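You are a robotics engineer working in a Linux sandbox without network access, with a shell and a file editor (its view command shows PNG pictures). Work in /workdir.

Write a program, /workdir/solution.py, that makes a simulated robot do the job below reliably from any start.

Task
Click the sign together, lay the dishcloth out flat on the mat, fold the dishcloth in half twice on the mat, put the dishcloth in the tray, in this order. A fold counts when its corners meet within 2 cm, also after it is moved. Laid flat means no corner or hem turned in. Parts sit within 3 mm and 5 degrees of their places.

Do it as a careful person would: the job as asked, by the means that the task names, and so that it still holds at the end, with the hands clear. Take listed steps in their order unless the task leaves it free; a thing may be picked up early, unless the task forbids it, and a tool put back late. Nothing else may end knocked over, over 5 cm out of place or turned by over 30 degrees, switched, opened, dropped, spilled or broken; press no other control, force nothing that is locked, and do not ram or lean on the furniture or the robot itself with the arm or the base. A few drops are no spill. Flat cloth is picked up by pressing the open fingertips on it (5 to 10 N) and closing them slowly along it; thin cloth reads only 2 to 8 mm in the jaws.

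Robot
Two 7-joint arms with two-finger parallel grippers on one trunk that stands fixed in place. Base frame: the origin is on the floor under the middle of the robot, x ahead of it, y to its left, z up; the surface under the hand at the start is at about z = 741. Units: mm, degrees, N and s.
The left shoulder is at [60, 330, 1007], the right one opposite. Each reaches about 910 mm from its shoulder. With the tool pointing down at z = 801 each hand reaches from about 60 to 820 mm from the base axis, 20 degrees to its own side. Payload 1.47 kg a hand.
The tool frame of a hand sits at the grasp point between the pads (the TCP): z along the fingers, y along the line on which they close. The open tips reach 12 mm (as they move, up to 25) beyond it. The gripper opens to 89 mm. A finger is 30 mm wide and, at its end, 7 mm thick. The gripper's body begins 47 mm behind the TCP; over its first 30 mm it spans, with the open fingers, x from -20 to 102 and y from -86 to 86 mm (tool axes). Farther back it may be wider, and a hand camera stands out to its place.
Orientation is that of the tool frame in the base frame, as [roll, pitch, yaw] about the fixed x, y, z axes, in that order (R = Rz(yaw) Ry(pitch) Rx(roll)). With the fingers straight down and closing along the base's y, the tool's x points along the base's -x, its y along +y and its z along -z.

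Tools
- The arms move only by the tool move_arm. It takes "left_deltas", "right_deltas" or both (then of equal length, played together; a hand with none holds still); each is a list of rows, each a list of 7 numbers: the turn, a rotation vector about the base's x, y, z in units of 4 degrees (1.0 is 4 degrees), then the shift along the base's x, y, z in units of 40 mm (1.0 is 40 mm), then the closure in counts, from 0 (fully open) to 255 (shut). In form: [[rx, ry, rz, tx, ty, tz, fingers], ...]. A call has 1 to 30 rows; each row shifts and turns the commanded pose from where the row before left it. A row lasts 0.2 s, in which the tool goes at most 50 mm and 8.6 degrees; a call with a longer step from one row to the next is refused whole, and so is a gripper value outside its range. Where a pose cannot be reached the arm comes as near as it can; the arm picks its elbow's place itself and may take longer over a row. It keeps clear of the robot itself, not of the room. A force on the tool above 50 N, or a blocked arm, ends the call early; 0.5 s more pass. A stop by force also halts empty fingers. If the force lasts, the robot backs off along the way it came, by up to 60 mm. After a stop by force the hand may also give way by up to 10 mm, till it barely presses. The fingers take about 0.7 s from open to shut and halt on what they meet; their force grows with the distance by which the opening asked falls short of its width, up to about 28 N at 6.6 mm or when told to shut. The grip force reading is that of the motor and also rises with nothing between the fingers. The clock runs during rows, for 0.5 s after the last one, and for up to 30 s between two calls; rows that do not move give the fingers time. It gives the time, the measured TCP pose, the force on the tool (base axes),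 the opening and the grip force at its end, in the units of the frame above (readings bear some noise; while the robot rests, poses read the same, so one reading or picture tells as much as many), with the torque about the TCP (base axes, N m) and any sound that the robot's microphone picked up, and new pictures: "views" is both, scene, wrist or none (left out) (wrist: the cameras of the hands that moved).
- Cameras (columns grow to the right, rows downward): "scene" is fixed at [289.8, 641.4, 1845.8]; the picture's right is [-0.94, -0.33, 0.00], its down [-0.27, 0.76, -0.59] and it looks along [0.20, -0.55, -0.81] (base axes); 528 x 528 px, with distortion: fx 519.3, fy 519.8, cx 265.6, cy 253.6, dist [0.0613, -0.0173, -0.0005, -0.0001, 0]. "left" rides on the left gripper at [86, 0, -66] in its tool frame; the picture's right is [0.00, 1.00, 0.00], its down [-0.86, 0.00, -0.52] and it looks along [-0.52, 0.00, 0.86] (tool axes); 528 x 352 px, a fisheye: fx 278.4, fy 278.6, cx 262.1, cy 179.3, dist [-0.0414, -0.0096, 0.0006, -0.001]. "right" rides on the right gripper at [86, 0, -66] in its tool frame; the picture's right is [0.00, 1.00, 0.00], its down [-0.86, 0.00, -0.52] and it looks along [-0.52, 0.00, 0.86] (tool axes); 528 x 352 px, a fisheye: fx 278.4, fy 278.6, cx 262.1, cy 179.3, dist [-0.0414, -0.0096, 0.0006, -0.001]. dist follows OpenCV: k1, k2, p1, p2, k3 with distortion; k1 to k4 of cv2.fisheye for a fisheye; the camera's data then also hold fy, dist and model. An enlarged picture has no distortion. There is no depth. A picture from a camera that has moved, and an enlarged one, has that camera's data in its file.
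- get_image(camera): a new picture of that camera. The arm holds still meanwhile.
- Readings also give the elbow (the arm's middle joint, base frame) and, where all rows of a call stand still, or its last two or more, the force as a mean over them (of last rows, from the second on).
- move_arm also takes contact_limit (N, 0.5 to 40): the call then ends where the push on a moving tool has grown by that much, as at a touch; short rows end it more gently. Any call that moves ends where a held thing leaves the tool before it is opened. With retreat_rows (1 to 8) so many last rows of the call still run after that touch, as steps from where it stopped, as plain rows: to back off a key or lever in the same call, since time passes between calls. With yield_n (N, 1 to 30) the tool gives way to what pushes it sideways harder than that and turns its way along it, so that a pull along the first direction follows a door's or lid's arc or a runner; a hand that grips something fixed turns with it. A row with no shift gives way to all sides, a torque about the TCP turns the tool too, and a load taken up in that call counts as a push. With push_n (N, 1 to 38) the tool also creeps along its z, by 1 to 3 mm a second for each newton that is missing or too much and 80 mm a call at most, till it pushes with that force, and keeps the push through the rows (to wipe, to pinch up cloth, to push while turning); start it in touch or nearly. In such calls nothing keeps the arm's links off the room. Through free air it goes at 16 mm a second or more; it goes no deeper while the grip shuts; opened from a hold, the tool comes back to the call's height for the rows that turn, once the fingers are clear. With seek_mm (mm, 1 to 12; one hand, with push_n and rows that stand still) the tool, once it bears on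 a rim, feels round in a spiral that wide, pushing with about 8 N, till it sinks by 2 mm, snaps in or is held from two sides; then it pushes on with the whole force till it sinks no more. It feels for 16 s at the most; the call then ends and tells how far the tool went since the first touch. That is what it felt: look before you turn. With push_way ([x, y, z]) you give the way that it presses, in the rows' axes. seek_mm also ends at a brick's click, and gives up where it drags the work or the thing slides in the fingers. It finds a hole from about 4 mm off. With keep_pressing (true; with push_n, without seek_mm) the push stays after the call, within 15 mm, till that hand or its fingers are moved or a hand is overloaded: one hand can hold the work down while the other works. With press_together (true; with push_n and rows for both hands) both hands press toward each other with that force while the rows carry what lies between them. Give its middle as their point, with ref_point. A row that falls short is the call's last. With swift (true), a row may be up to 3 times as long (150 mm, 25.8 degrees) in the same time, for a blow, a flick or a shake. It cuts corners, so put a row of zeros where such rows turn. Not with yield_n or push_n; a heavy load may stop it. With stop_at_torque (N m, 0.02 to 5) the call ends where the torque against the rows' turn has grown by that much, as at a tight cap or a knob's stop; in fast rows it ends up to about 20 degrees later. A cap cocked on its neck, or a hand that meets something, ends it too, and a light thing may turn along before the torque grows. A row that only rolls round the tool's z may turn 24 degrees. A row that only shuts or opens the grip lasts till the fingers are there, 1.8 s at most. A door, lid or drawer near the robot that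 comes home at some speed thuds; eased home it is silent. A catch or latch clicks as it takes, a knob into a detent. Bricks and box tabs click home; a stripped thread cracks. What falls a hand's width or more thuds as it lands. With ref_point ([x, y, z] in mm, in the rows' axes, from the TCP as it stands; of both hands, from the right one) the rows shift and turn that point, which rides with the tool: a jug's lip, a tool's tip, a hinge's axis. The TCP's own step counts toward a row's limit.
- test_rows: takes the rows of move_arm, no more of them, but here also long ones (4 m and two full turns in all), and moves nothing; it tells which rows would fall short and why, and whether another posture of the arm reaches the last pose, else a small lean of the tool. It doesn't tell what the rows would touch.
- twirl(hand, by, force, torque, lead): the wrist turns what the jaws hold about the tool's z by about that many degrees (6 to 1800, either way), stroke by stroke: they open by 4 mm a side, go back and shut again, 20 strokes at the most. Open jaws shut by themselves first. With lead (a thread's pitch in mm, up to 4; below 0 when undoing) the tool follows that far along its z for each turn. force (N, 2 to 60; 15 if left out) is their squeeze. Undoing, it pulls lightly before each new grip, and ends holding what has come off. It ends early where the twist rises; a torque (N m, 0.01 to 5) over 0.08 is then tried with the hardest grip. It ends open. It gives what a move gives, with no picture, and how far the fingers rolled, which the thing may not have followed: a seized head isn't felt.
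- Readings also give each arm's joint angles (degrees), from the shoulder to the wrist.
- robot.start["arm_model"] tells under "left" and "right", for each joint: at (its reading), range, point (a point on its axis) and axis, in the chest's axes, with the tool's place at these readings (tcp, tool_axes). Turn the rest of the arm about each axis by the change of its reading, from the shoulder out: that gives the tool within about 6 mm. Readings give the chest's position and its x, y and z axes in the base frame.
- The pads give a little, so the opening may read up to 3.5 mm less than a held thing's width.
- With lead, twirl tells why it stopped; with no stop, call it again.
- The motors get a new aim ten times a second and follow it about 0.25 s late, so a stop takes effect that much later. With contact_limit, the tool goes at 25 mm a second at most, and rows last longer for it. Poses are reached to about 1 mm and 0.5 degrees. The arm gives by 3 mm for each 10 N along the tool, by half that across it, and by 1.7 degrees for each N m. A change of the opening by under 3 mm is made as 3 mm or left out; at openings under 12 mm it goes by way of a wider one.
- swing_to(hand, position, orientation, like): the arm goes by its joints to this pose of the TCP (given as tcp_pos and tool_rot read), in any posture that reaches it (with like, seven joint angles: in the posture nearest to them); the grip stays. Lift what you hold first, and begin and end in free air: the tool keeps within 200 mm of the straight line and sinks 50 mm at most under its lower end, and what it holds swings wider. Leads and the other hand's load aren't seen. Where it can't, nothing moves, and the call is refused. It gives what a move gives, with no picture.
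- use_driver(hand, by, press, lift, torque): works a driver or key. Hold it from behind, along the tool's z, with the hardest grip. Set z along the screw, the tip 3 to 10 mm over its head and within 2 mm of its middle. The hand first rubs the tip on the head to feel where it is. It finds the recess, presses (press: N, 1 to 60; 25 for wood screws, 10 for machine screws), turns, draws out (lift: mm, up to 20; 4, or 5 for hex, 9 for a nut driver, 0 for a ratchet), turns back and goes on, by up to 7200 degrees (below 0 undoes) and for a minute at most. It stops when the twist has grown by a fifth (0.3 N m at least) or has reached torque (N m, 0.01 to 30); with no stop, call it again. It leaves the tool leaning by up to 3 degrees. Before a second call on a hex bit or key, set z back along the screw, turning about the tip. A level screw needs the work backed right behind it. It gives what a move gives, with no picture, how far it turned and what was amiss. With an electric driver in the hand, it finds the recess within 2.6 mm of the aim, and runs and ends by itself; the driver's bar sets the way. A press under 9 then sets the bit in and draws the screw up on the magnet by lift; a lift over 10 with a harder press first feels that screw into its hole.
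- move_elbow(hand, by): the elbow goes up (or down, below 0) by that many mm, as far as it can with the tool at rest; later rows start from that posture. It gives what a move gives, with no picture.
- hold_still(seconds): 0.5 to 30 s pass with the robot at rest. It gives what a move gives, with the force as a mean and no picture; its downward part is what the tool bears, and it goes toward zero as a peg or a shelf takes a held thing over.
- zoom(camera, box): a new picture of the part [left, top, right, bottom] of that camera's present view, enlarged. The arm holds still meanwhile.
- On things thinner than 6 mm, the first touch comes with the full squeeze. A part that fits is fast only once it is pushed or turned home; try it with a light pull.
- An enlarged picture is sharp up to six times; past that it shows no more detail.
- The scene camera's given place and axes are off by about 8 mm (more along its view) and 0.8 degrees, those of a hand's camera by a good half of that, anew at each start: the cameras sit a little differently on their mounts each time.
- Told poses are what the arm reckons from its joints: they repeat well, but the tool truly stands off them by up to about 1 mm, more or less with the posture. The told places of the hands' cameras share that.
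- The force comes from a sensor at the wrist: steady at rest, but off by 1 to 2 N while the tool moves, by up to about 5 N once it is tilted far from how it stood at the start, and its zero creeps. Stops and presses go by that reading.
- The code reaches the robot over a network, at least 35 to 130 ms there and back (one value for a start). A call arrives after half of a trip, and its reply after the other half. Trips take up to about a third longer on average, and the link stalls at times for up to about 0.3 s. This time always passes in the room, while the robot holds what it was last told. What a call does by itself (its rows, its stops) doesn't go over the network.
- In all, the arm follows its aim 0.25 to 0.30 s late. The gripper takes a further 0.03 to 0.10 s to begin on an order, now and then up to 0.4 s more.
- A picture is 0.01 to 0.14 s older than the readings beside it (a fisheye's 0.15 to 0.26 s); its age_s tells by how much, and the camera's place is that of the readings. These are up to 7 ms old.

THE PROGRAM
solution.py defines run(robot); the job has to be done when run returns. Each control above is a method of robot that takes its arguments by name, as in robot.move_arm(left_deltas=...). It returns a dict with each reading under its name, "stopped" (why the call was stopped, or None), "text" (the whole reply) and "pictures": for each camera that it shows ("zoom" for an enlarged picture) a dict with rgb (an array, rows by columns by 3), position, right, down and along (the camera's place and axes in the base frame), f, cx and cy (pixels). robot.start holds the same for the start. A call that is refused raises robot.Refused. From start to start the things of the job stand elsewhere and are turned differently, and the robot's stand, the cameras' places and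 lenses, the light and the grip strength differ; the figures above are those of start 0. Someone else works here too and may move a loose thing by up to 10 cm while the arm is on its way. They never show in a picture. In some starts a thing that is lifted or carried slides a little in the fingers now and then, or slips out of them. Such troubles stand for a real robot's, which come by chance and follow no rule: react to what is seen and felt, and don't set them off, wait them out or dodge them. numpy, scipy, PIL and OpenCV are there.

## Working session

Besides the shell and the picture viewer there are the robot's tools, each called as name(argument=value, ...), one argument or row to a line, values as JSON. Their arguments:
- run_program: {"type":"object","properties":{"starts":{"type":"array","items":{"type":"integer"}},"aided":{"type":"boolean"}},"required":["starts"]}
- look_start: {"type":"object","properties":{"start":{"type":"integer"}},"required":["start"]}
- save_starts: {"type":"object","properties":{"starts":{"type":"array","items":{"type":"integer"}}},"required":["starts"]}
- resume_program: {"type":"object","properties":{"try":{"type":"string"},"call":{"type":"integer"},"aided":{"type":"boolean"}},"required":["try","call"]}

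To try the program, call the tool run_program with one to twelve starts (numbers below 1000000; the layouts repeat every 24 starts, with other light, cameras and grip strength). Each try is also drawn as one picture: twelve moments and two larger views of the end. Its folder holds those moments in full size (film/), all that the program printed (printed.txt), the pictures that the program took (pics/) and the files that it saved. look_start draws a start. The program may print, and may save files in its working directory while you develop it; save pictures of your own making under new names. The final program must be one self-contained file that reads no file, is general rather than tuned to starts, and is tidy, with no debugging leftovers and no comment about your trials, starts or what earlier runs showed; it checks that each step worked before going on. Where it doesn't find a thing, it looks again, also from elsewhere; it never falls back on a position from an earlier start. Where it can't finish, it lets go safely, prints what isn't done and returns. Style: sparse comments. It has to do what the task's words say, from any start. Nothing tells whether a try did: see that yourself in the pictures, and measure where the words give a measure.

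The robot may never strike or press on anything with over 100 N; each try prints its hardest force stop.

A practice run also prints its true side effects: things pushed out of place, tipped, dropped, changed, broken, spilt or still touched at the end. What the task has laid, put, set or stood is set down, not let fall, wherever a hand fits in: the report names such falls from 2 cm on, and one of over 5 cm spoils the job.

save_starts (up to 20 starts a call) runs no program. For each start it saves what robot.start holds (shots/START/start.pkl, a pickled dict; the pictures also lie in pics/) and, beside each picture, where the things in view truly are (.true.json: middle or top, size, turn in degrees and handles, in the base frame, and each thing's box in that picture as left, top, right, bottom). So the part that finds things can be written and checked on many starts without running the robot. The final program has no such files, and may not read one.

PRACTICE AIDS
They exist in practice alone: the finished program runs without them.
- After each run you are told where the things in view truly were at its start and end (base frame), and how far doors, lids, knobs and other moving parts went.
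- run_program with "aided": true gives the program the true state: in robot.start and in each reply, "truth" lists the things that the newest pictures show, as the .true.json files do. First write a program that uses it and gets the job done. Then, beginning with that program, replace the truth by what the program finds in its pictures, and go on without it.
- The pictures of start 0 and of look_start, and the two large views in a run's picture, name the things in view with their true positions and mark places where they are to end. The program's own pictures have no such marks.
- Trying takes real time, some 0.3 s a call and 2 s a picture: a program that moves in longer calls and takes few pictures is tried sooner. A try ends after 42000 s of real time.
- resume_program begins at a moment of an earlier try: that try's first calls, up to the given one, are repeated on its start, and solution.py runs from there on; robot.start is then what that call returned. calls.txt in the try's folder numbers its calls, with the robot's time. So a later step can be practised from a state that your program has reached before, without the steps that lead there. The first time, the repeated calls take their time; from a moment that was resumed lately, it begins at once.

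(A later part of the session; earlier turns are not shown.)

View /workdir/tmp/scenes0.png

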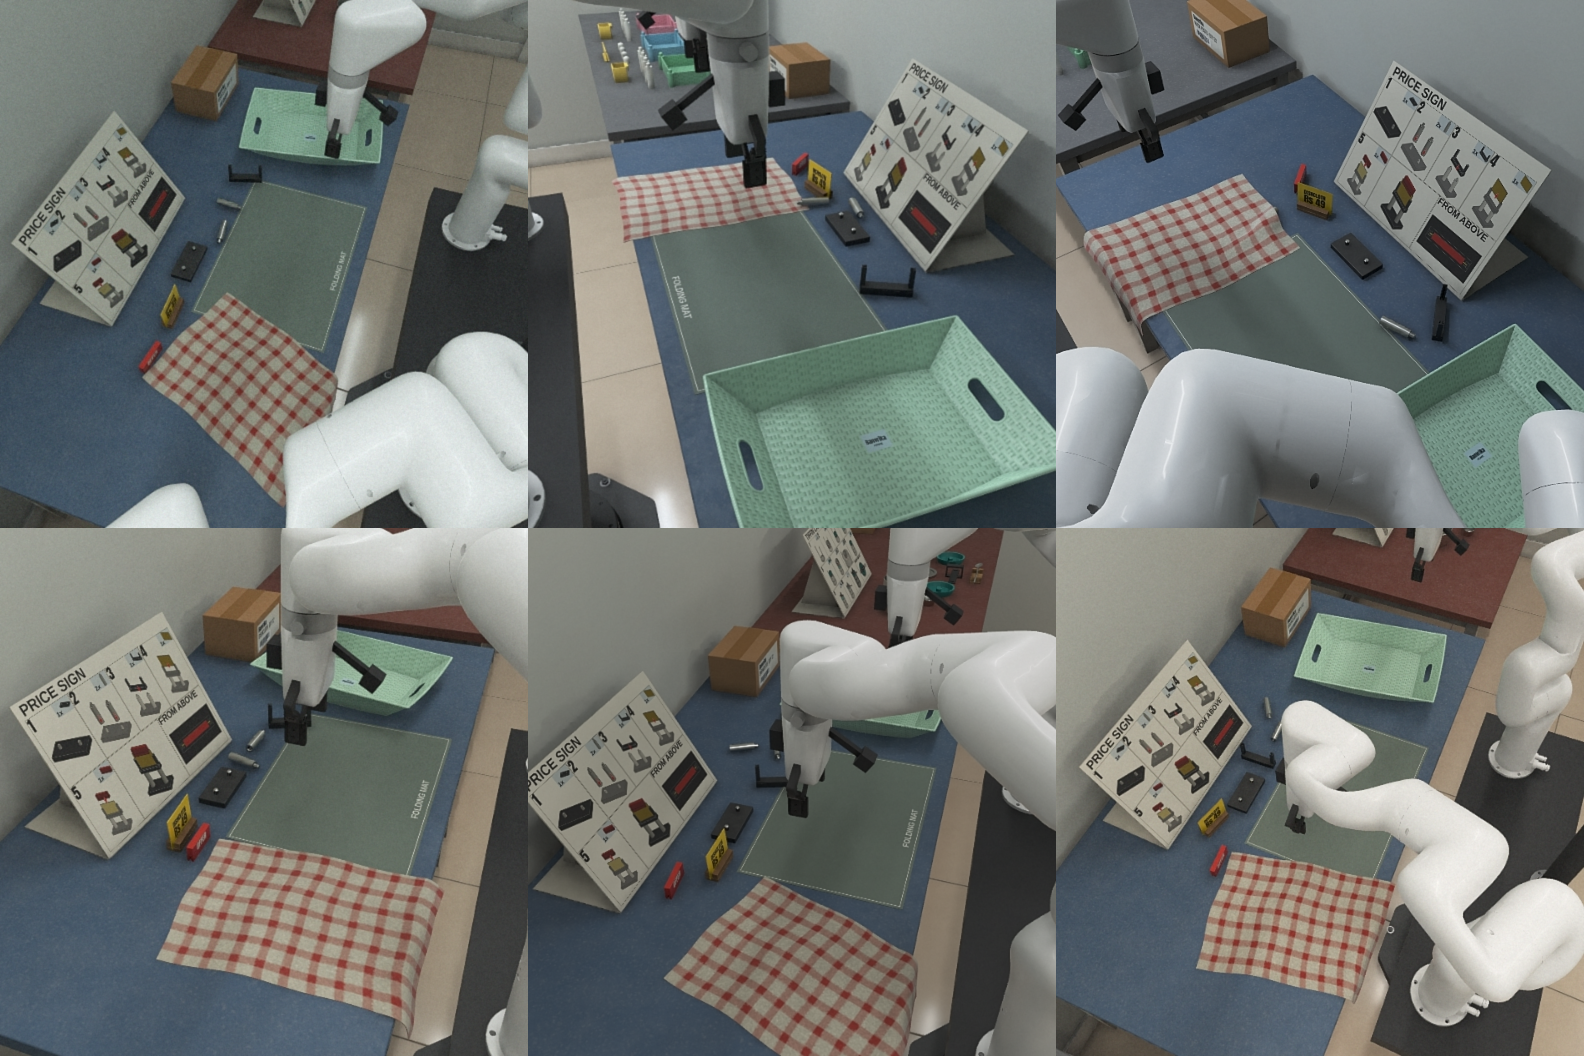

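View /workdir/tmp/scenes1.png

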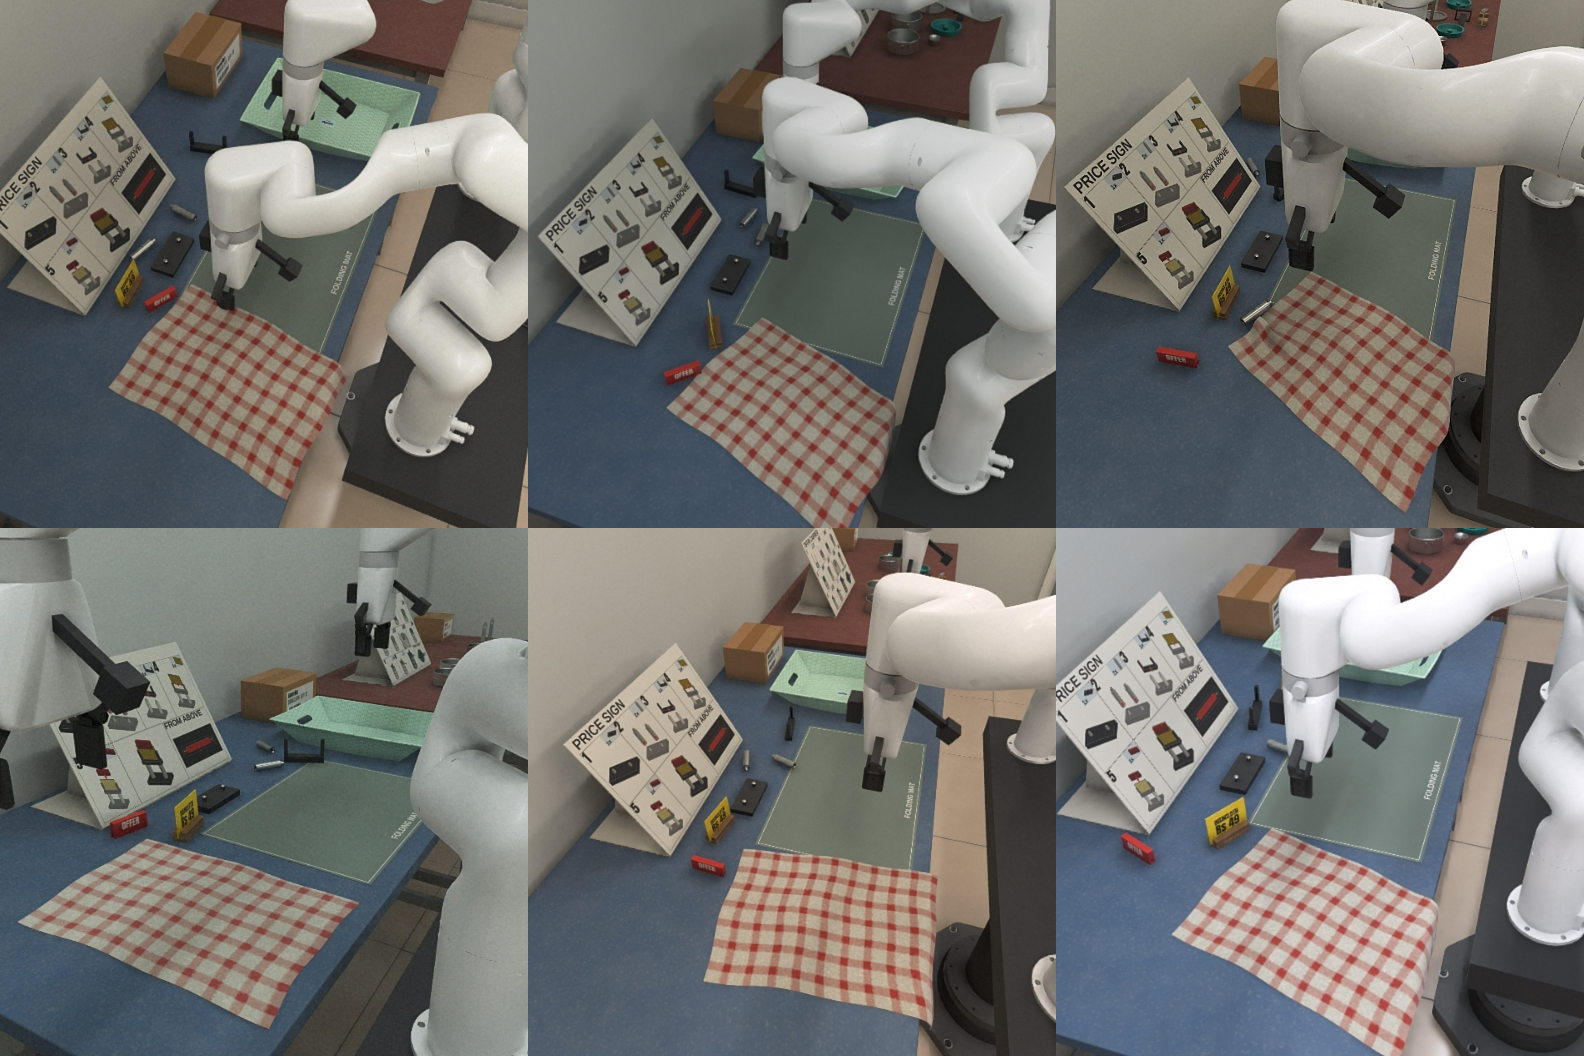

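View /workdir/tmp/scenes2.png

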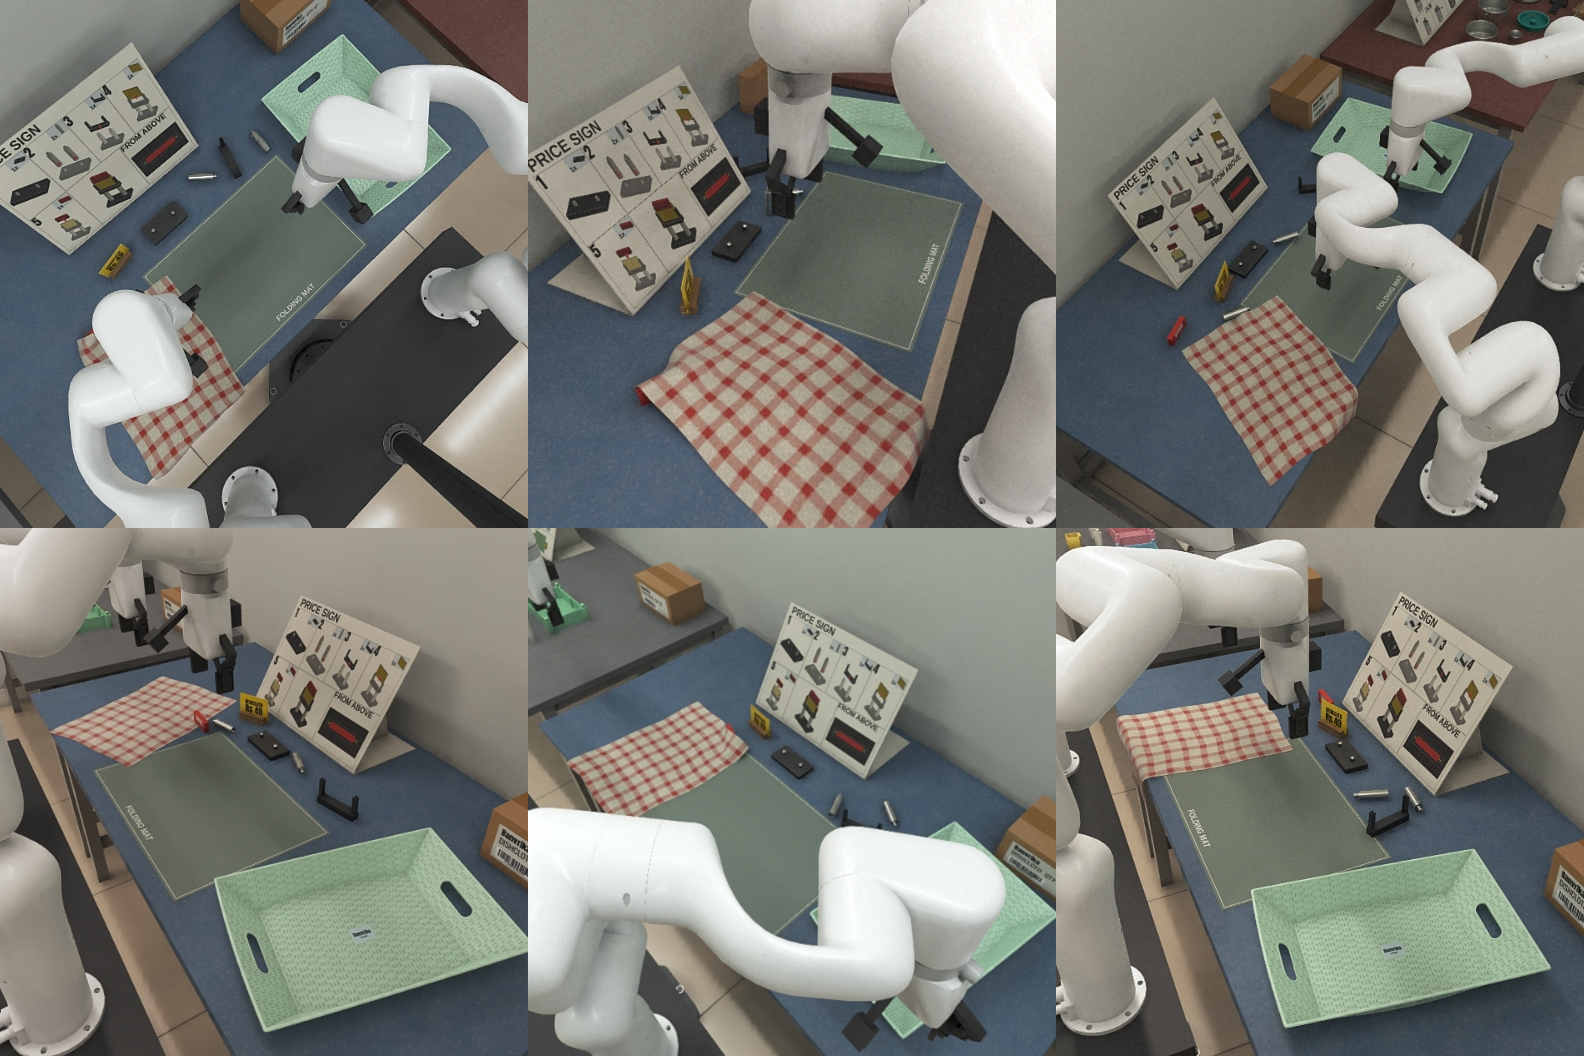

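View /workdir/tmp/scenes3.png

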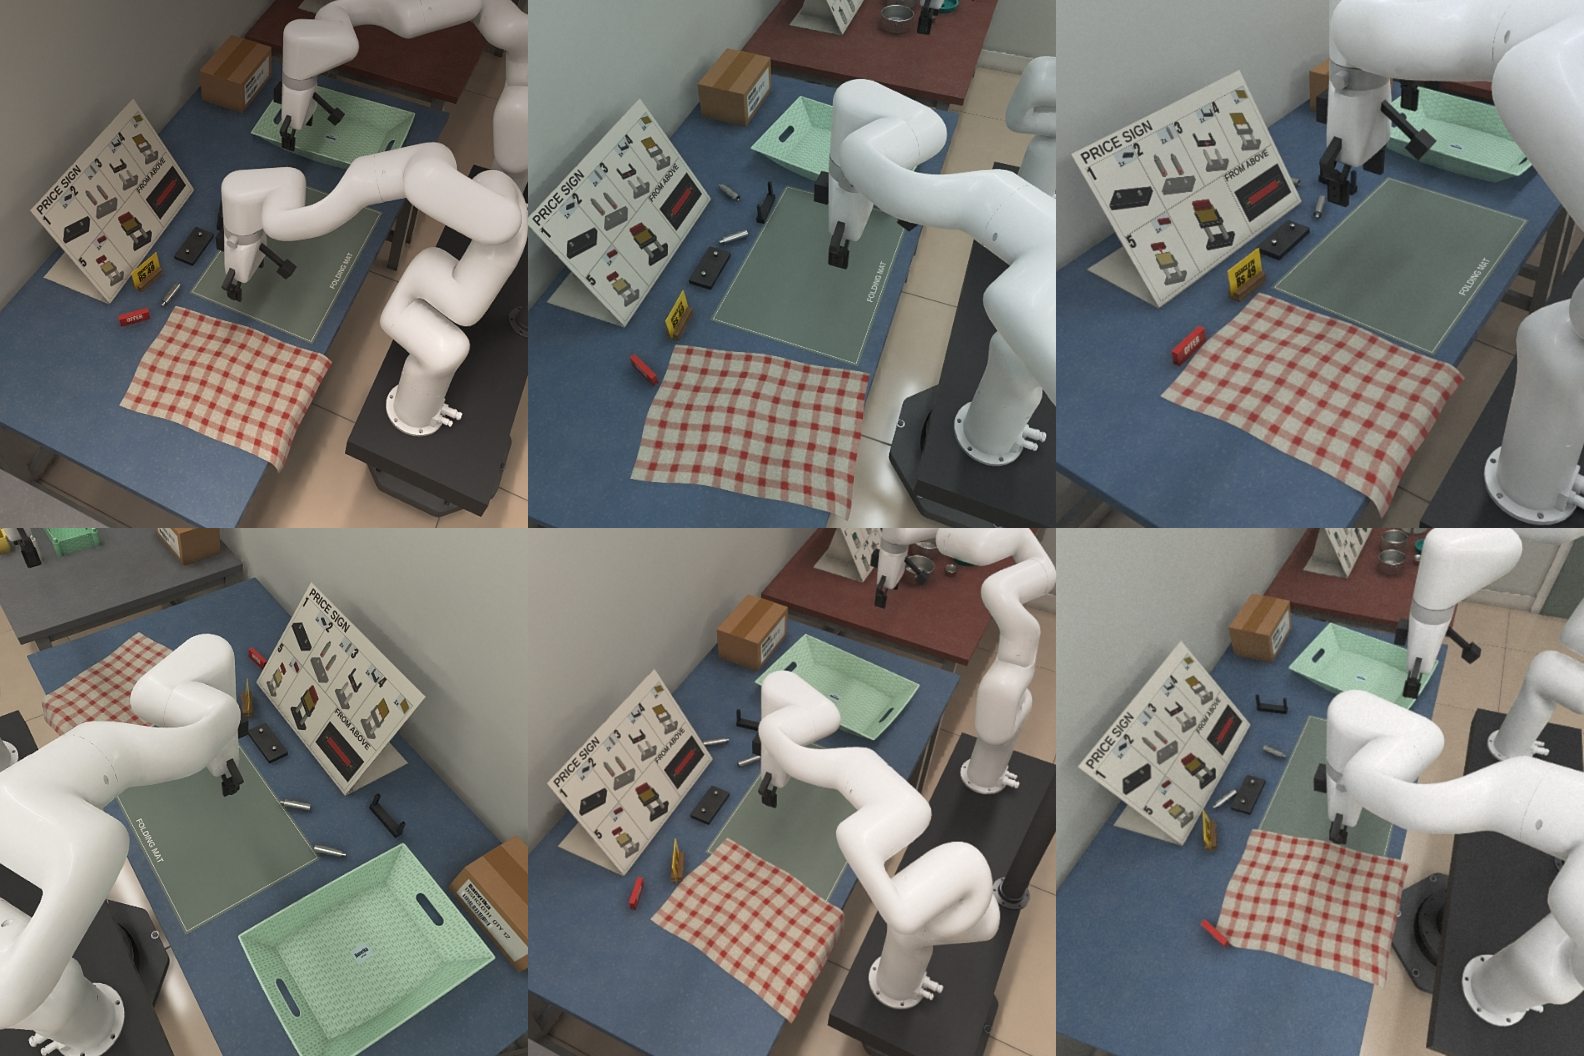

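```bash
cd /workdir; cat > tmp/summ.py <<'E'
import json,pickle
for s in range(24):
    T={}
    for c in ['scene','left','right']:
        for t in json.load(open(f'shots/{s}/pics/000_{c}.true.json'))['things']:
            T[(t['name'],tuple(t.get('centre',t.get('top'))))]=t
    st=pickle.load(open(f'shots/{s}/start.pkl','rb'))
    print('==',s,'L',st['left_tcp_pos'],'R',st['right_tcp_pos'],'chest',st['chest position'][2],'sh',st['arm_model']['left']['point'][0],'cam',st['pictures']['scene']['position'])
    o=[]
    for k,t in sorted(T.items()):
        n=t['name']
        if n=='dishcloth': o.append(f"cloth {[[int(v) for v in c] for c in t['own_corners']]} {t['lies_open']}")
        elif 'top' in t: o.append(f"{n.split()[-1]} {[int(v) for v in t['top']]} y{t['yaw']:.0f}")
        else: o.append(f"{n.split()[-1]} {[int(v) for v in t['centre']]} y{t['yaw']:.0f} t{t['tilt']}")
    print('  ','; '.join(o))
E
python3 tmp/summ.py
```

```text
== 0 L [445.0, 674.7, 1034.5] R [416.3, -201.8, 1078.7] chest 1006.8 sh [60.0, 330.0, 0.0] cam [ 289.8  641.4 1845.8]
   frame [678, -317, 769] y-164 t1; cloth [[316, 462, 741], [273, 199, 674], [592, 52, 742], [691, 315, 741]] 1.0; clip [689, 272, 755] y82 t0; mat [490, -100, 741] y-90; card [693, 149, 778] y-87 t4; tray [545, -543, 744] y-80; post [670, -111, 749] y98 t90; post [685, -209, 749] y176 t90
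== 1 L [487.7, 387.6, 1034.6] R [451.1, -100.0, 1033.4] chest 1007.1 sh [60.0, 330.0, 0.0] cam [ 269.7 -814.  1393.6]
   block [718, 269, 750] y-76 t0; frame [697, -111, 769] y155 t1; cloth [[274, 496, 736], [271, 214, 738], [672, 205, 741], [676, 479, 741]] 1.0; clip [720, 394, 755] y-136 t0; mat [490, 0, 741] y-90; card [720, 269, 778] y-76 t4; tray [533, -393, 744] y-91; foot [715, 100, 752] y-90 t0; post [685, 221, 750] y-93 t88; post [765, 161, 749] y-97 t90; tray [533, -393, 771] y-91 t0
== 2 L [406.6, 222.0, 1054.7] R [455.3, -661.8, 1047.0] chest 1007.0 sh [60.0, 330.0, 0.0] cam [ 164.6 -627.9 1720.1]
   block [723, 162, 750] y-62 t0; frame [746, -218, 768] y42 t0; cloth [[273, 397, 711], [276, 119, 690], [634, 90, 742], [655, 361, 741]] 0.95; clip [749, 254, 755] y-138 t0; mat [490, -100, 741] y-90; card [724, 163, 778] y-62 t4; tray [610, -449, 744] y-94; post [621, 190, 749] y124 t90; post [667, -189, 749] y-68 t91; tray [610, -449, 771] y-94 t0
== 3 L [449.7, 108.1, 1037.2] R [562.1, -334.0, 981.7] chest 1007.1 sh [60.0, 330.0, 0.0] cam [ 178.2  985.9 1590.7]
   block [677, 107, 750] y-88 t0; frame [620, -316, 769] y-156 t1; cloth [[218, 345, 702], [217, 64, 725], [614, 88, 741], [593, 368, 741]] 1.0; clip [637, 122, 755] y-90 t0; leaflet [838, -18, 873] y-98 t0; mat [440, -150, 741] y-90; card [679, 107, 778] y-88 t4; tray [544, -545, 744] y-101; foot [665, -50, 752] y-90 t0; post [657, -143, 749] y165 t90; post [663, -226, 749] y-94 t90; tray [544, -545, 771] y-101 t0
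== 4 L [446.5, 121.2, 1013.4] R [373.5, -273.5, 1086.1] chest 1006.9 sh [60.0, 330.0, 0.0] cam [ 210.   912.3 1670. ]
   block [642, 78, 750] y-92 t0; frame [619, -209, 769] y18 t1; cloth [[249, 472, 741], [223, 204, 671], [547, 77, 742], [631, 345, 741]] 1.0; clip [706, 148, 755] y96 t0; mat [440, -150, 741] y-90; card [644, 78, 778] y-92 t4; tray [490, -585, 744] y-92; foot [665, -50, 752] y-90 t0; post [659, -328, 749] y115 t90; post [742, -320, 749] y-153 t90
== 5 L [424.3, 184.6, 1044.6] R [457.9, -658.5, 1002.3] chest 1007.2 sh [60.0, 330.0, 0.0] cam [ 183.3  687.  2005.2]
   block [696, 162, 750] y-103 t0; frame [683, -55, 768] y-178 t0; cloth [[221, 406, 675], [227, 132, 738], [622, 213, 741], [561, 488, 741]] 1.0; clip [634, 251, 755] y95 t0; mat [440, -50, 741] y-90; card [697, 162, 778] y-103 t4; tray [524, -487, 744] y-81; foot [665, 50, 752] y-90 t0; post [677, -166, 749] y-86 t90; post [738, -223, 749] y125 t90; tray [524, -487, 771] y-81 t0
== 6 L [425.1, 323.2, 1006.9] R [457.5, -69.9, 1006.1] chest 1007.0 sh [60.0, 330.0, 0.0] cam [ 161.1  881.1 1910. ]
   block [703, 273, 750] y-88 t0; frame [730, -184, 768] y11 t0; cloth [[241, 553, 741], [213, 275, 709], [593, 205, 742], [638, 483, 741]] 1.0; clip [632, 271, 755] y58 t0; mat [440, 50, 741] y-90; card [705, 273, 778] y-88 t4; tray [475, -394, 744] y-90; foot [665, 150, 752] y-90 t0; post [698, 32, 749] y-12 t90; post [732, 163, 749] y-108 t90; tray [475, -394, 771] y-90 t0
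== 7 L [421.7, 190.4, 1055.6] R [542.5, -220.6, 980.7] chest 1006.9 sh [60.0, 330.0, 0.0] cam [ 151.8  935.4 1779. ]
   block [579, 218, 750] y-60 t0; frame [712, -244, 768] y175 t0; cloth [[212, 542, 741], [173, 276, 679], [502, 141, 742], [592, 407, 741]] 1.0; clip [592, 334, 755] y-137 t0; leaflet [812, 90, 873] y-90 t0; mat [390, -50, 741] y-90; card [581, 219, 778] y-60 t4; tray [499, -434, 744] y-95; foot [615, 50, 752] y-90 t0; post [597, -94, 749] y95 t90; post [651, -147, 749] y-98 t90; tray [499, -434, 771] y-95 t0
== 8 L [473.3, 343.4, 1060.1] R [452.6, -97.4, 1041.6] chest 1006.9 sh [60.0, 330.0, 0.0] cam [ 330.4  790.1 1484.1]
   block [677, 257, 750] y-88 t0; frame [684, -127, 768] y-114 t0; cloth [[273, 526, 741], [222, 265, 677], [545, 121, 742], [633, 347, 741]] 0.97; clip [701, 403, 755] y6 t0; mat [440, 0, 741] y-90; card [679, 257, 778] y-88 t4; tray [522, -421, 744] y-87; foot [665, 100, 752] y-90 t0; post [610, 262, 749] y-27 t90; post [803, -183, 749] y130 t90; tray [522, -421, 771] y-87 t0
== 9 L [390.1, 557.4, 1069.1] R [455.9, -322.1, 1030.5] chest 1007.0 sh [60.0, 330.0, 0.0] cam [ -12.7  875.7 1265.2]
   frame [617, -348, 769] y26 t1; cloth [[259, 416, 741], [270, 134, 741], [672, 145, 741], [661, 426, 741]] 1.0; clip [719, 137, 755] y-104 t0; mat [440, -150, 741] y-90; card [626, 85, 778] y-78 t4; tray [560, -562, 744] y-90; foot [665, -50, 752] y-90 t0; post [661, -264, 749] y-124 t90; post [740, -372, 749] y-28 t90; tray [560, -562, 771] y-90 t0
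== 10 L [423.1, 186.4, 1023.9] R [459.4, -656.9, 1013.7] chest 1006.6 sh [60.0, 330.0, 0.0] cam [ 403.1  747.3 1468.2]
   block [741, 163, 750] y-100 t0; frame [700, -240, 768] y-79 t0; cloth [[267, 431, 698], [274, 153, 736], [673, 198, 741], [637, 477, 741]] 1.0; clip [721, 269, 755] y-3 t0; mat [490, -50, 741] y-90; card [743, 162, 778] y-100 t4; tray [592, -472, 744] y-91; foot [715, 50, 752] y-90 t0; post [676, -98, 750] y-20 t91; post [767, -70, 749] y109 t90; tray [592, -472, 771] y-91 t0
== 11 L [437.6, 386.5, 999.2] R [462.2, -25.8, 1047.2] chest 1007.0 sh [60.0, 330.0, 0.0] cam [ 182.3 1138.5 1650.3]
   block [623, 318, 750] y-119 t0; frame [715, -44, 768] y104 t0; cloth [[233, 651, 740], [225, 379, 673], [556, 277, 742], [623, 550, 741]] 0.99; clip [757, 408, 755] y-20 t0; mat [440, 50, 741] y-90; card [625, 317, 778] y-119 t4; tray [565, -367, 744] y-94; foot [665, 150, 752] y-90 t0; post [615, 53, 750] y-17 t89; post [694, -169, 749] y-71 t90
== 12 L [430.9, 169.2, 1040.2] R [422.2, -189.7, 1064.5] chest 1007.1 sh [60.0, 330.0, 0.0] cam [ 304.2   61.7 1888. ]
   block [665, 196, 750] y-78 t0; frame [670, -179, 768] y164 t0; cloth [[229, 465, 707], [228, 188, 672], [565, 133, 742], [595, 389, 745]] 0.91; clip [578, 326, 755] y92 t0; mat [440, -50, 741] y-90; card [667, 197, 778] y-78 t4; tray [509, -455, 744] y-94; foot [665, 50, 752] y-90 t0; post [657, -271, 749] y-3 t90; post [686, -101, 749] y-130 t90; tray [509, -455, 771] y-94 t0
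== 13 L [421.2, 192.2, 1008.6] R [382.6, -567.9, 1064.4] chest 1007.0 sh [60.0, 330.0, 0.0] cam [ 185.3  754.3 1418.9]
   block [613, 223, 750] y-64 t0; frame [709, -202, 768] y-128 t0; cloth [[222, 549, 741], [165, 282, 697], [521, 160, 742], [585, 426, 751]] 1.0; clip [547, 405, 755] y57 t0; leaflet [774, 87, 873] y-91 t0; mat [390, -50, 741] y-90; card [615, 223, 778] y-64 t4; tray [501, -437, 744] y-84; foot [615, 50, 752] y-90 t0; post [591, -142, 749] y-141 t90; post [599, -66, 775] y-109 t0; tray [501, -437, 771] y-84 t0
== 14 L [425.5, 181.3, 1073.0] R [440.8, -141.2, 1046.4] chest 1007.1 sh [60.0, 330.0, 0.0] cam [ -25.7  970.9 2207.8]
   frame [751, -263, 768] y-141 t0; cloth [[378, 523, 741], [322, 264, 675], [637, 106, 742], [742, 358, 741]] 1.0; clip [779, 326, 755] y-79 t0; mat [540, -50, 741] y-90; card [763, 161, 778] y-71 t4; tray [629, -493, 744] y-84; post [690, 205, 749] y-34 t90; post [721, -60, 749] y54 t91
== 15 L [451.1, 322.8, 996.9] R [460.6, -46.9, 1037.8] chest 1007.1 sh [60.0, 330.0, 0.0] cam [  92.8 -835.  1429.2]
   block [703, 234, 750] y-63 t0; frame [660, -177, 768] y-77 t0; cloth [[234, 454, 741], [347, 196, 742], [717, 353, 741], [604, 610, 741]] 1.0; clip [572, 276, 756] y87 t2; mat [440, 0, 741] y-90; card [705, 235, 778] y-63 t4; tray [496, -449, 744] y-103; foot [665, 100, 752] y-90 t0; post [616, 240, 749] y106 t90; post [681, -8, 749] y-111 t90
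== 16 L [452.7, 665.2, 990.1] R [341.0, -615.3, 1087.3] chest 1007.0 sh [60.0, 330.0, 0.0] cam [ 100.6 -689.8 1721.7]
   frame [685, -271, 768] y109 t0; cloth [[279, 408, 740], [264, 128, 729], [661, 114, 754], [680, 375, 741]] 1.0; clip [654, 177, 755] y-109 t0; mat [490, -100, 741] y-90; card [735, 154, 778] y-93 t4; tray [609, -524, 744] y-99; post [696, -180, 749] y25 t90; post [771, -290, 749] y-121 t90; tray [609, -524, 771] y-99 t0
== 17 L [457.1, 275.8, 1010.5] R [444.8, -127.7, 1031.9] chest 1006.9 sh [60.0, 330.0, 0.0] cam [   90.  -1093.4  1647.2]
   block [686, 215, 750] y-70 t0; frame [640, -146, 769] y-168 t1; cloth [[231, 485, 689], [228, 206, 674], [569, 178, 742], [584, 459, 741]] 0.92; clip [717, 326, 755] y-90 t0; mat [440, 0, 741] y-90; card [687, 216, 778] y-70 t4; tray [495, -425, 744] y-99; foot [665, 100, 752] y-90 t0; post [650, -49, 749] y162 t90; post [723, -103, 749] y-98 t90; tray [495, -425, 771] y-99 t0
== 18 L [462.7, 336.4, 979.7] R [533.2, -62.9, 1031.5] chest 1007.0 sh [60.0, 330.0, 0.0] cam [  10.5 1133.2 2181.8]
   block [763, 292, 750] y-102 t0; frame [701, 24, 768] y112 t0; cloth [[269, 574, 696], [268, 294, 726], [664, 328, 741], [637, 608, 741]] 1.0; clip [727, 407, 755] y-135 t0; mat [490, 50, 741] y-90; card [765, 291, 778] y-102 t4; tray [561, -386, 744] y-88; foot [715, 150, 752] y-90 t0; post [674, -82, 750] y31 t89; post [688, 312, 749] y-3 t90; tray [561, -386, 771] y-88 t0
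== 19 L [374.8, 271.5, 1088.2] R [410.6, -522.9, 1068.4] chest 1006.9 sh [60.0, 330.0, 0.0] cam [ 212.3  973.8 1827.8]
   frame [669, -75, 768] y-85 t3; cloth [[259, 562, 708], [298, 286, 741], [694, 361, 741], [638, 637, 741]] 1.0; clip [718, 443, 755] y-23 t0; mat [490, 50, 741] y-90; card [709, 313, 778] y-87 t4; tray [551, -321, 744] y-99; post [704, 47, 749] y46 t90; post [780, -97, 749] y-25 t90; tray [551, -321, 771] y-99 t0
== 20 L [397.3, 236.5, 1069.8] R [475.5, -134.4, 1033.4] chest 1007.2 sh [60.0, 330.0, 0.0] cam [ -23.4  980.3 1586.4]
   block [639, 204, 750] y-94 t0; frame [681, -186, 768] y-6 t0; cloth [[216, 466, 708], [216, 185, 727], [615, 202, 741], [599, 483, 741]] 1.0; clip [622, 384, 755] y91 t0; mat [440, -50, 741] y-90; card [641, 204, 778] y-94 t4; tray [522, -482, 744] y-93; foot [665, 50, 752] y-90 t0; post [662, -80, 749] y113 t90; post [790, -135, 749] y11 t90; tray [522, -482, 771] y-93 t0
== 21 L [344.0, 612.7, 1045.8] R [443.9, -131.2, 1019.4] chest 1006.9 sh [60.0, 330.0, 0.0] cam [ 236.5 -609.4 1772.1]
   frame [787, -276, 768] y92 t0; cloth [[208, 456, 683], [266, 192, 741], [646, 324, 741], [550, 588, 741]] 1.0; clip [790, 311, 755] y-82 t0; mat [440, -50, 741] y-90; card [685, 183, 778] y-116 t4; tray [554, -489, 744] y-91; foot [665, 50, 752] y-90 t0; post [626, -139, 749] y47 t90; post [629, -279, 749] y-42 t91
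== 22 L [412.0, 211.3, 1088.9] R [490.0, -615.3, 1004.7] chest 1006.9 sh [60.0, 330.0, 0.0] cam [4.0000e-01 1.0623e+03 2.2167e+03]
   block [637, 301, 750] y-62 t0; frame [702, -204, 768] y-170 t0; cloth [[227, 515, 731], [223, 237, 686], [576, 168, 742], [620, 446, 741]] 1.0; clip [679, 409, 755] y107 t0; mat [440, 0, 741] y-90; card [639, 301, 778] y-62 t4; tray [540, -423, 744] y-98; foot [665, 100, 752] y-90 t0; post [645, -81, 749] y-127 t90; post [761, -99, 749] y-139 t90; carton [870, -520, 795] y-90 t0; tray [540, -423, 771] y-98 t0
== 23 L [421.7, 190.7, 1016.0] R [364.1, -142.3, 1079.2] chest 1007.0 sh [60.0, 330.0, 0.0] cam [ 353.8  572.7 1669.7]
   block [756, 192, 750] y-61 t0; frame [769, -265, 768] y-172 t0; cloth [[267, 393, 703], [269, 112, 731], [666, 141, 741], [634, 399, 772]] 1.0; clip [639, 404, 755] y-21 t0; mat [490, -50, 741] y-90; card [757, 193, 778] y-61 t4; tray [537, -486, 744] y-103; foot [715, 50, 752] y-90 t0; post [698, -104, 749] y169 t90; post [768, 85, 749] y62 t90
```

```bash
cd /workdir; python3 - <<'E'
import json
for s in (3,7,22):
    for t in json.load(open(f'shots/{s}/pics/000_scene.true.json'))['things']:
        if s==3 or t['name'] not in ('dishcloth','mat','sign post','card frame','header clip','offer card'): print(s,t)
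E
cat > solution.py <<'E'
import numpy as np
def run(robot):
    print(robot.start.get('truth'))
    r=robot.zoom(camera='scene', box=[0,70,250,320])
    print(r['text'])
    r=robot.zoom(camera='scene', box=[0,90,130,220])
    r=robot.zoom(camera='scene', box=[90,70,220,200])
    r=robot.zoom(camera='scene', box=[40,190,170,320])
    r=robot.zoom(camera='scene', box=[110,140,240,270])
    r=robot.zoom(camera='scene', box=[150,160,300,310])
    r=robot.zoom(camera='scene', box=[130,240,260,370])
    print({k:(v if k!='rgb' else v.shape) for k,v in r['pictures']['zoom'].items()})
E
```

```text
3 {'name': 'card frame', 'centre': [620.0, -316.0, 769.0], 'size': [94.0, 20.0, 56.0], 'yaw': -156.0, 'tilt': 1, 'foot_top_z': [740.0, 798.0], 'box': [267, 175, 311, 201]}
3 {'name': 'offer card', 'centre': [679.0, 107.0, 778.0], 'size': [84.0, 2.0, 60.0], 'yaw': -88.0, 'tilt': 4, 'foot_top_z': [748.0, 808.0], 'box': [167, 266, 192, 322]}
3 {'name': 'header clip', 'centre': [637.0, 122.0, 755.0], 'size': [70.0, 12.0, 30.0], 'yaw': -90.0, 'tilt': 0, 'foot_top_z': [740.0, 770.0], 'box': [186, 295, 211, 334]}
3 {'name': 'sign post', 'centre': [657.0, -143.0, 749.0], 'size': [18.0, 18.0, 71.0], 'yaw': 165.0, 'tilt': 90, 'foot_top_z': [740.0, 758.0], 'box': [228, 224, 260, 241]}
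3 {'name': 'sign post', 'centre': [663.0, -226.0, 749.0], 'size': [18.0, 18.0, 71.0], 'yaw': -94.0, 'tilt': 90, 'foot_top_z': [740.0, 758.0], 'box': [246, 202, 265, 224]}
3 {'name': 'dishcloth', 'centre': [408.0, 213.0, 740.0], 'corners': [[614.0, 88.0, 741.0], [593.0, 368.0, 741.0], [218.0, 345.0, 702.0], [217.0, 64.0, 725.0]], 'top_z': 745.0, 'own_corners': [[218.0, 345.0, 702.0], [217.0, 64.0, 725.0], [614.0, 88.0, 741.0], [593.0, 368.0, 741.0]], 'lies_open': 1.0, 'box': [156, 311, 445, 512]}
3 {'name': 'mat', 'top': [440.0, -150.0, 741.0], 'size': [460.0, 330.0], 'yaw': -90.0}
3 {'name': 'show tray', 'top': [544.0, -545.0, 744.0], 'size': [177.0, 264.0], 'yaw': -101.0}
3 {'name': 'tray', 'centre': [544.0, -545.0, 771.0], 'size': [275.0, 407.0, 63.0], 'yaw': -101.0, 'tilt': 0, 'foot_top_z': [740.0, 803.0], 'box': [250, 101, 453, 188]}
3 {'name': 'card block', 'centre': [677.0, 107.0, 750.0], 'size': [75.0, 27.0, 20.0], 'yaw': -88.0, 'tilt': 0, 'foot_top_z': [740.0, 760.0], 'box': [166, 289, 197, 324]}
3 {'name': 'sign foot', 'centre': [665.0, -50.0, 752.0], 'size': [110.0, 55.0, 25.0], 'yaw': -90.0, 'tilt': 0, 'foot_top_z': [740.0, 765.0], 'box': [198, 239, 246, 281]}
3 {'name': 'leaflet', 'centre': [838.0, -18.0, 873.0], 'size': [420.0, 193.0, 265.0], 'yaw': -98.0, 'tilt': 0, 'foot_top_z': [740.0, 1005.0], 'box': [9, 83, 232, 332]}
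7 {'name': 'show tray', 'top': [499.0, -434.0, 744.0], 'size': [177.0, 264.0], 'yaw': -95.0}
7 {'name': 'tray', 'centre': [499.0, -434.0, 771.0], 'size': [275.0, 407.0, 63.0], 'yaw': -95.0, 'tilt': 0, 'foot_top_z': [740.0, 803.0], 'box': [224, 126, 376, 200]}
7 {'name': 'card block', 'centre': [579.0, 218.0, 750.0], 'size': [75.0, 27.0, 20.0], 'yaw': -60.0, 'tilt': 0, 'foot_top_z': [740.0, 760.0], 'box': [177, 315, 195, 350]}
7 {'name': 'sign foot', 'centre': [615.0, 50.0, 752.0], 'size': [110.0, 55.0, 25.0], 'yaw': -90.0, 'tilt': 0, 'foot_top_z': [740.0, 765.0], 'box': [182, 254, 222, 296]}
7 {'name': 'leaflet', 'centre': [812.0, 90.0, 873.0], 'size': [420.0, 193.0, 265.0], 'yaw': -90.0, 'tilt': 0, 'foot_top_z': [740.0, 1005.0], 'box': [8, 117, 193, 348]}
22 {'name': 'show tray', 'top': [540.0, -423.0, 744.0], 'size': [177.0, 264.0], 'yaw': -98.0}
22 {'name': 'tray', 'centre': [540.0, -423.0, 771.0], 'size': [275.0, 407.0, 63.0], 'yaw': -98.0, 'tilt': 0, 'foot_top_z': [740.0, 803.0], 'box': [226, 106, 392, 212]}
22 {'name': 'card block', 'centre': [637.0, 301.0, 750.0], 'size': [75.0, 27.0, 20.0], 'yaw': -62.0, 'tilt': 0, 'foot_top_z': [740.0, 760.0], 'box': [142, 324, 157, 354]}
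22 {'name': 'sign foot', 'centre': [665.0, 100.0, 752.0], 'size': [110.0, 55.0, 25.0], 'yaw': -90.0, 'tilt': 0, 'foot_top_z': [740.0, 765.0], 'box': [162, 257, 202, 297]}
22 {'name': 'stock carton', 'centre': [870.0, -520.0, 795.0], 'size': [200.0, 140.0, 110.0], 'yaw': -90.0, 'tilt': 0, 'foot_top_z': [740.0, 850.0], 'box': [189, 66, 260, 144]}
```

run_program(
  starts=[3],
  aided=true,
)

```text
start 3: the program ran to its end; ended at 0 s after 7 calls; force stops 0; side effects: none; picture: runs/003_start3/film.png
truly, at the start (base frame, mm): card frame middle [620.0, -316.0, 769.0], turned -156.0 degrees; offer card middle [679.0, 107.0, 778.0], turned -88.0 degrees; header clip middle [637.0, 122.0, 755.0], turned -90.0 degrees; sign post middle [657.0, -143.0, 749.0], turned 165.0 degrees; sign post middle [663.0, -226.0, 749.0], turned -94.0 degrees; dishcloth middle [408.0, 213.0, 740.0], its own corners [[218.0, 345.0, 702.0], [217.0, 64.0, 725.0], [614.0, 88.0, 741.0], [593.0, 368.0, 741.0]], 100% lying open; mat top [440.0, -150.0, 741.0], turned -90.0 degrees; show tray top [544.0, -545.0, 744.0], turned -101.0 degrees; tray middle [544.0, -545.0, 771.0], turned -101.0 degrees; card block middle [677.0, 107.0, 750.0], turned -88.0 degrees; sign foot middle [665.0, -50.0, 752.0], turned -90.0 degrees; leaflet middle [838.0, -18.0, 873.0], turned -98.0 degrees
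truly, at the end (base frame, mm): card frame middle [620.0, -316.0, 769.0], turned -156.0 degrees; offer card middle [679.0, 107.0, 778.0], turned -88.0 degrees; header clip middle [637.0, 122.0, 755.0], turned -90.0 degrees; sign post middle [657.0, -143.0, 749.0], turned 165.0 degrees; sign post middle [663.0, -226.0, 749.0], turned -94.0 degrees; dishcloth middle [408.0, 213.0, 740.0], its own corners [[218.0, 345.0, 702.0], [217.0, 64.0, 725.0], [614.0, 88.0, 741.0], [593.0, 368.0, 741.0]], 100% lying open; mat top [440.0, -150.0, 741.0], turned -90.0 degrees; show tray top [544.0, -545.0, 744.0], turned -101.0 degrees; tray middle [544.0, -545.0, 771.0], turned -101.0 degrees; card block middle [677.0, 107.0, 750.0], turned -88.0 degrees; sign foot middle [665.0, -50.0, 752.0], turned -90.0 degrees; leaflet middle [838.0, -18.0, 873.0], turned -98.0 degrees
[{'name': 'card frame', 'centre': [620.0, -316.0, 769.0], 'size': [94.0, 20.0, 56.0], 'yaw': -156.0, 'tilt': 1, 'foot_top_z': [740.0, 798.0]}, {'name': 'offer card', 'centre': [679.0, 107.0, 778.0], 'size': [84.0, 2.0, 60.0], 'yaw': -88.0, 'tilt': 4, 'foot_top_z': [748.0, 808.0]}, {'name': 'header clip', 'centre': [637.0, 122.0, 755.0], 'size': [70.0, 12.0, 30.0], 'yaw': -90.0, 'tilt': 0, 'foot_top_z': [740.0, 770.0]}, {'name': 'sign post', 'centre': [657.0, -143.0, 749.0], 'size': [18.0, 18.0, 71.0], 'yaw': 165.0, 'tilt': 90, 'foot_top_z': [740.0, 758.0]}, {'name': 'sign post', 'centre': [663.0, -226.0, 749.0], 'size': [18.0, 18.0, 71.0], 'yaw': -94.0, 'tilt': 90, 'foot_top_z': [740.0, 758.0]}, {'name': 'dishcloth', 'centre': [408.0, 213.0, 740.0], 'corners': [[614.0, 88.0, 741.0], [593.0, 368.0, 741.0], [218.0, 345.0, 702.0], [217.0, 64.0, 725.0]], 'top_z': 745.0, 'own_corners': [[218.0, 345.0, 702.0], [217.0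, 64.0, 725.0], [614.0, 88.0, 741.0], [593.0, 368.0, 741.0]], 'lies_open': 1.0}, {'name': 'mat', 'top': [440.0, -150.0, 741.0], 'size': [460.0, 330.0], 'yaw': -90.0}, {'name': 'show tray', 'top': [544.0, -545.0, 744.0], 'size': [177.0, 264.0], 'yaw': -101.0}, {'name': 'tray', 'centre': [544.0, -545.0, 771.0], 'size': [275.0, 407.0, 63.0], 'yaw': -101.0, 'tilt': 0, 'foot_top_z': [740.0, 803.0]}, {'name': 'card block', 'centre': [677.0, 107.0, 750.0], 'size': [75.0, 27.0, 20.0], 'yaw': -88.0, 'tilt': 0, 'foot_top_z': [740.0, 760.0]}, {'name': 'sign foot', 'centre': [665.0, -50.0, 752.0], 'size': [110.0, 55.0, 25.0], 'yaw': -90.0, 'tilt': 0, 'foot_top_z': [740.0, 765.0]}, {'name': 'leaflet', 'centre': [838.0, -18.0, 873.0], 'size': [420.0, 193.0, 265.0], 'yaw': -98.0, 'tilt': 0, 'foot_top_z': [740.0, 1005.0]}]
2.12 times; it has an f, cx and cy of its own
{'position': array([ 178.2,  985.9, 1590.7]), 'right': array([-0.9428, -0.3333,  0.    ]), 'down': array([-0.2006,  0.5674, -0.7986]), 'along': array([ 0.2662, -0.7529, -0.6018]), 'f': 2929.0, 'cx': 550.5, 'cy': 55.4, 'age_s': 0.085, 'rgb': (528, 528, 3)}
```

```bash
cd /workdir; ls runs/003_start3 runs/003_start3/pics; cat > tmp/mont.py <<'E'
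import sys
from PIL import Image
out=sys.argv[1]; n=int(sys.argv[2]); fs=sys.argv[3:]
ims=[Image.open(f).convert('RGB') for f in fs]
w=max(i.width for i in ims);h=max(i.height for i in ims)
im=Image.new('RGB',(w*n,h*((len(ims)+n-1)//n)))
for k,i in enumerate(ims): im.paste(i,(w*(k%n),h*(k//n)))
im.save(out)
E
python3 tmp/mont.py tmp/a.png 3 $(ls runs/003_start3/pics/*zoom*.png | tail -6)
```

```text
runs/003_start3:
calls.txt
film
film.png
pics
printed.txt
solution.py

runs/003_start3/pics:
000_left.json
000_left.png
000_right.json
000_right.png
000_scene.json
000_scene.png
001_zoom.json
001_zoom.png
002_zoom.json
002_zoom.png
003_zoom.json
003_zoom.png
004_zoom.json
004_zoom.png
005_zoom.json
005_zoom.png
006_zoom.json
006_zoom.png
007_zoom.json
007_zoom.png
```

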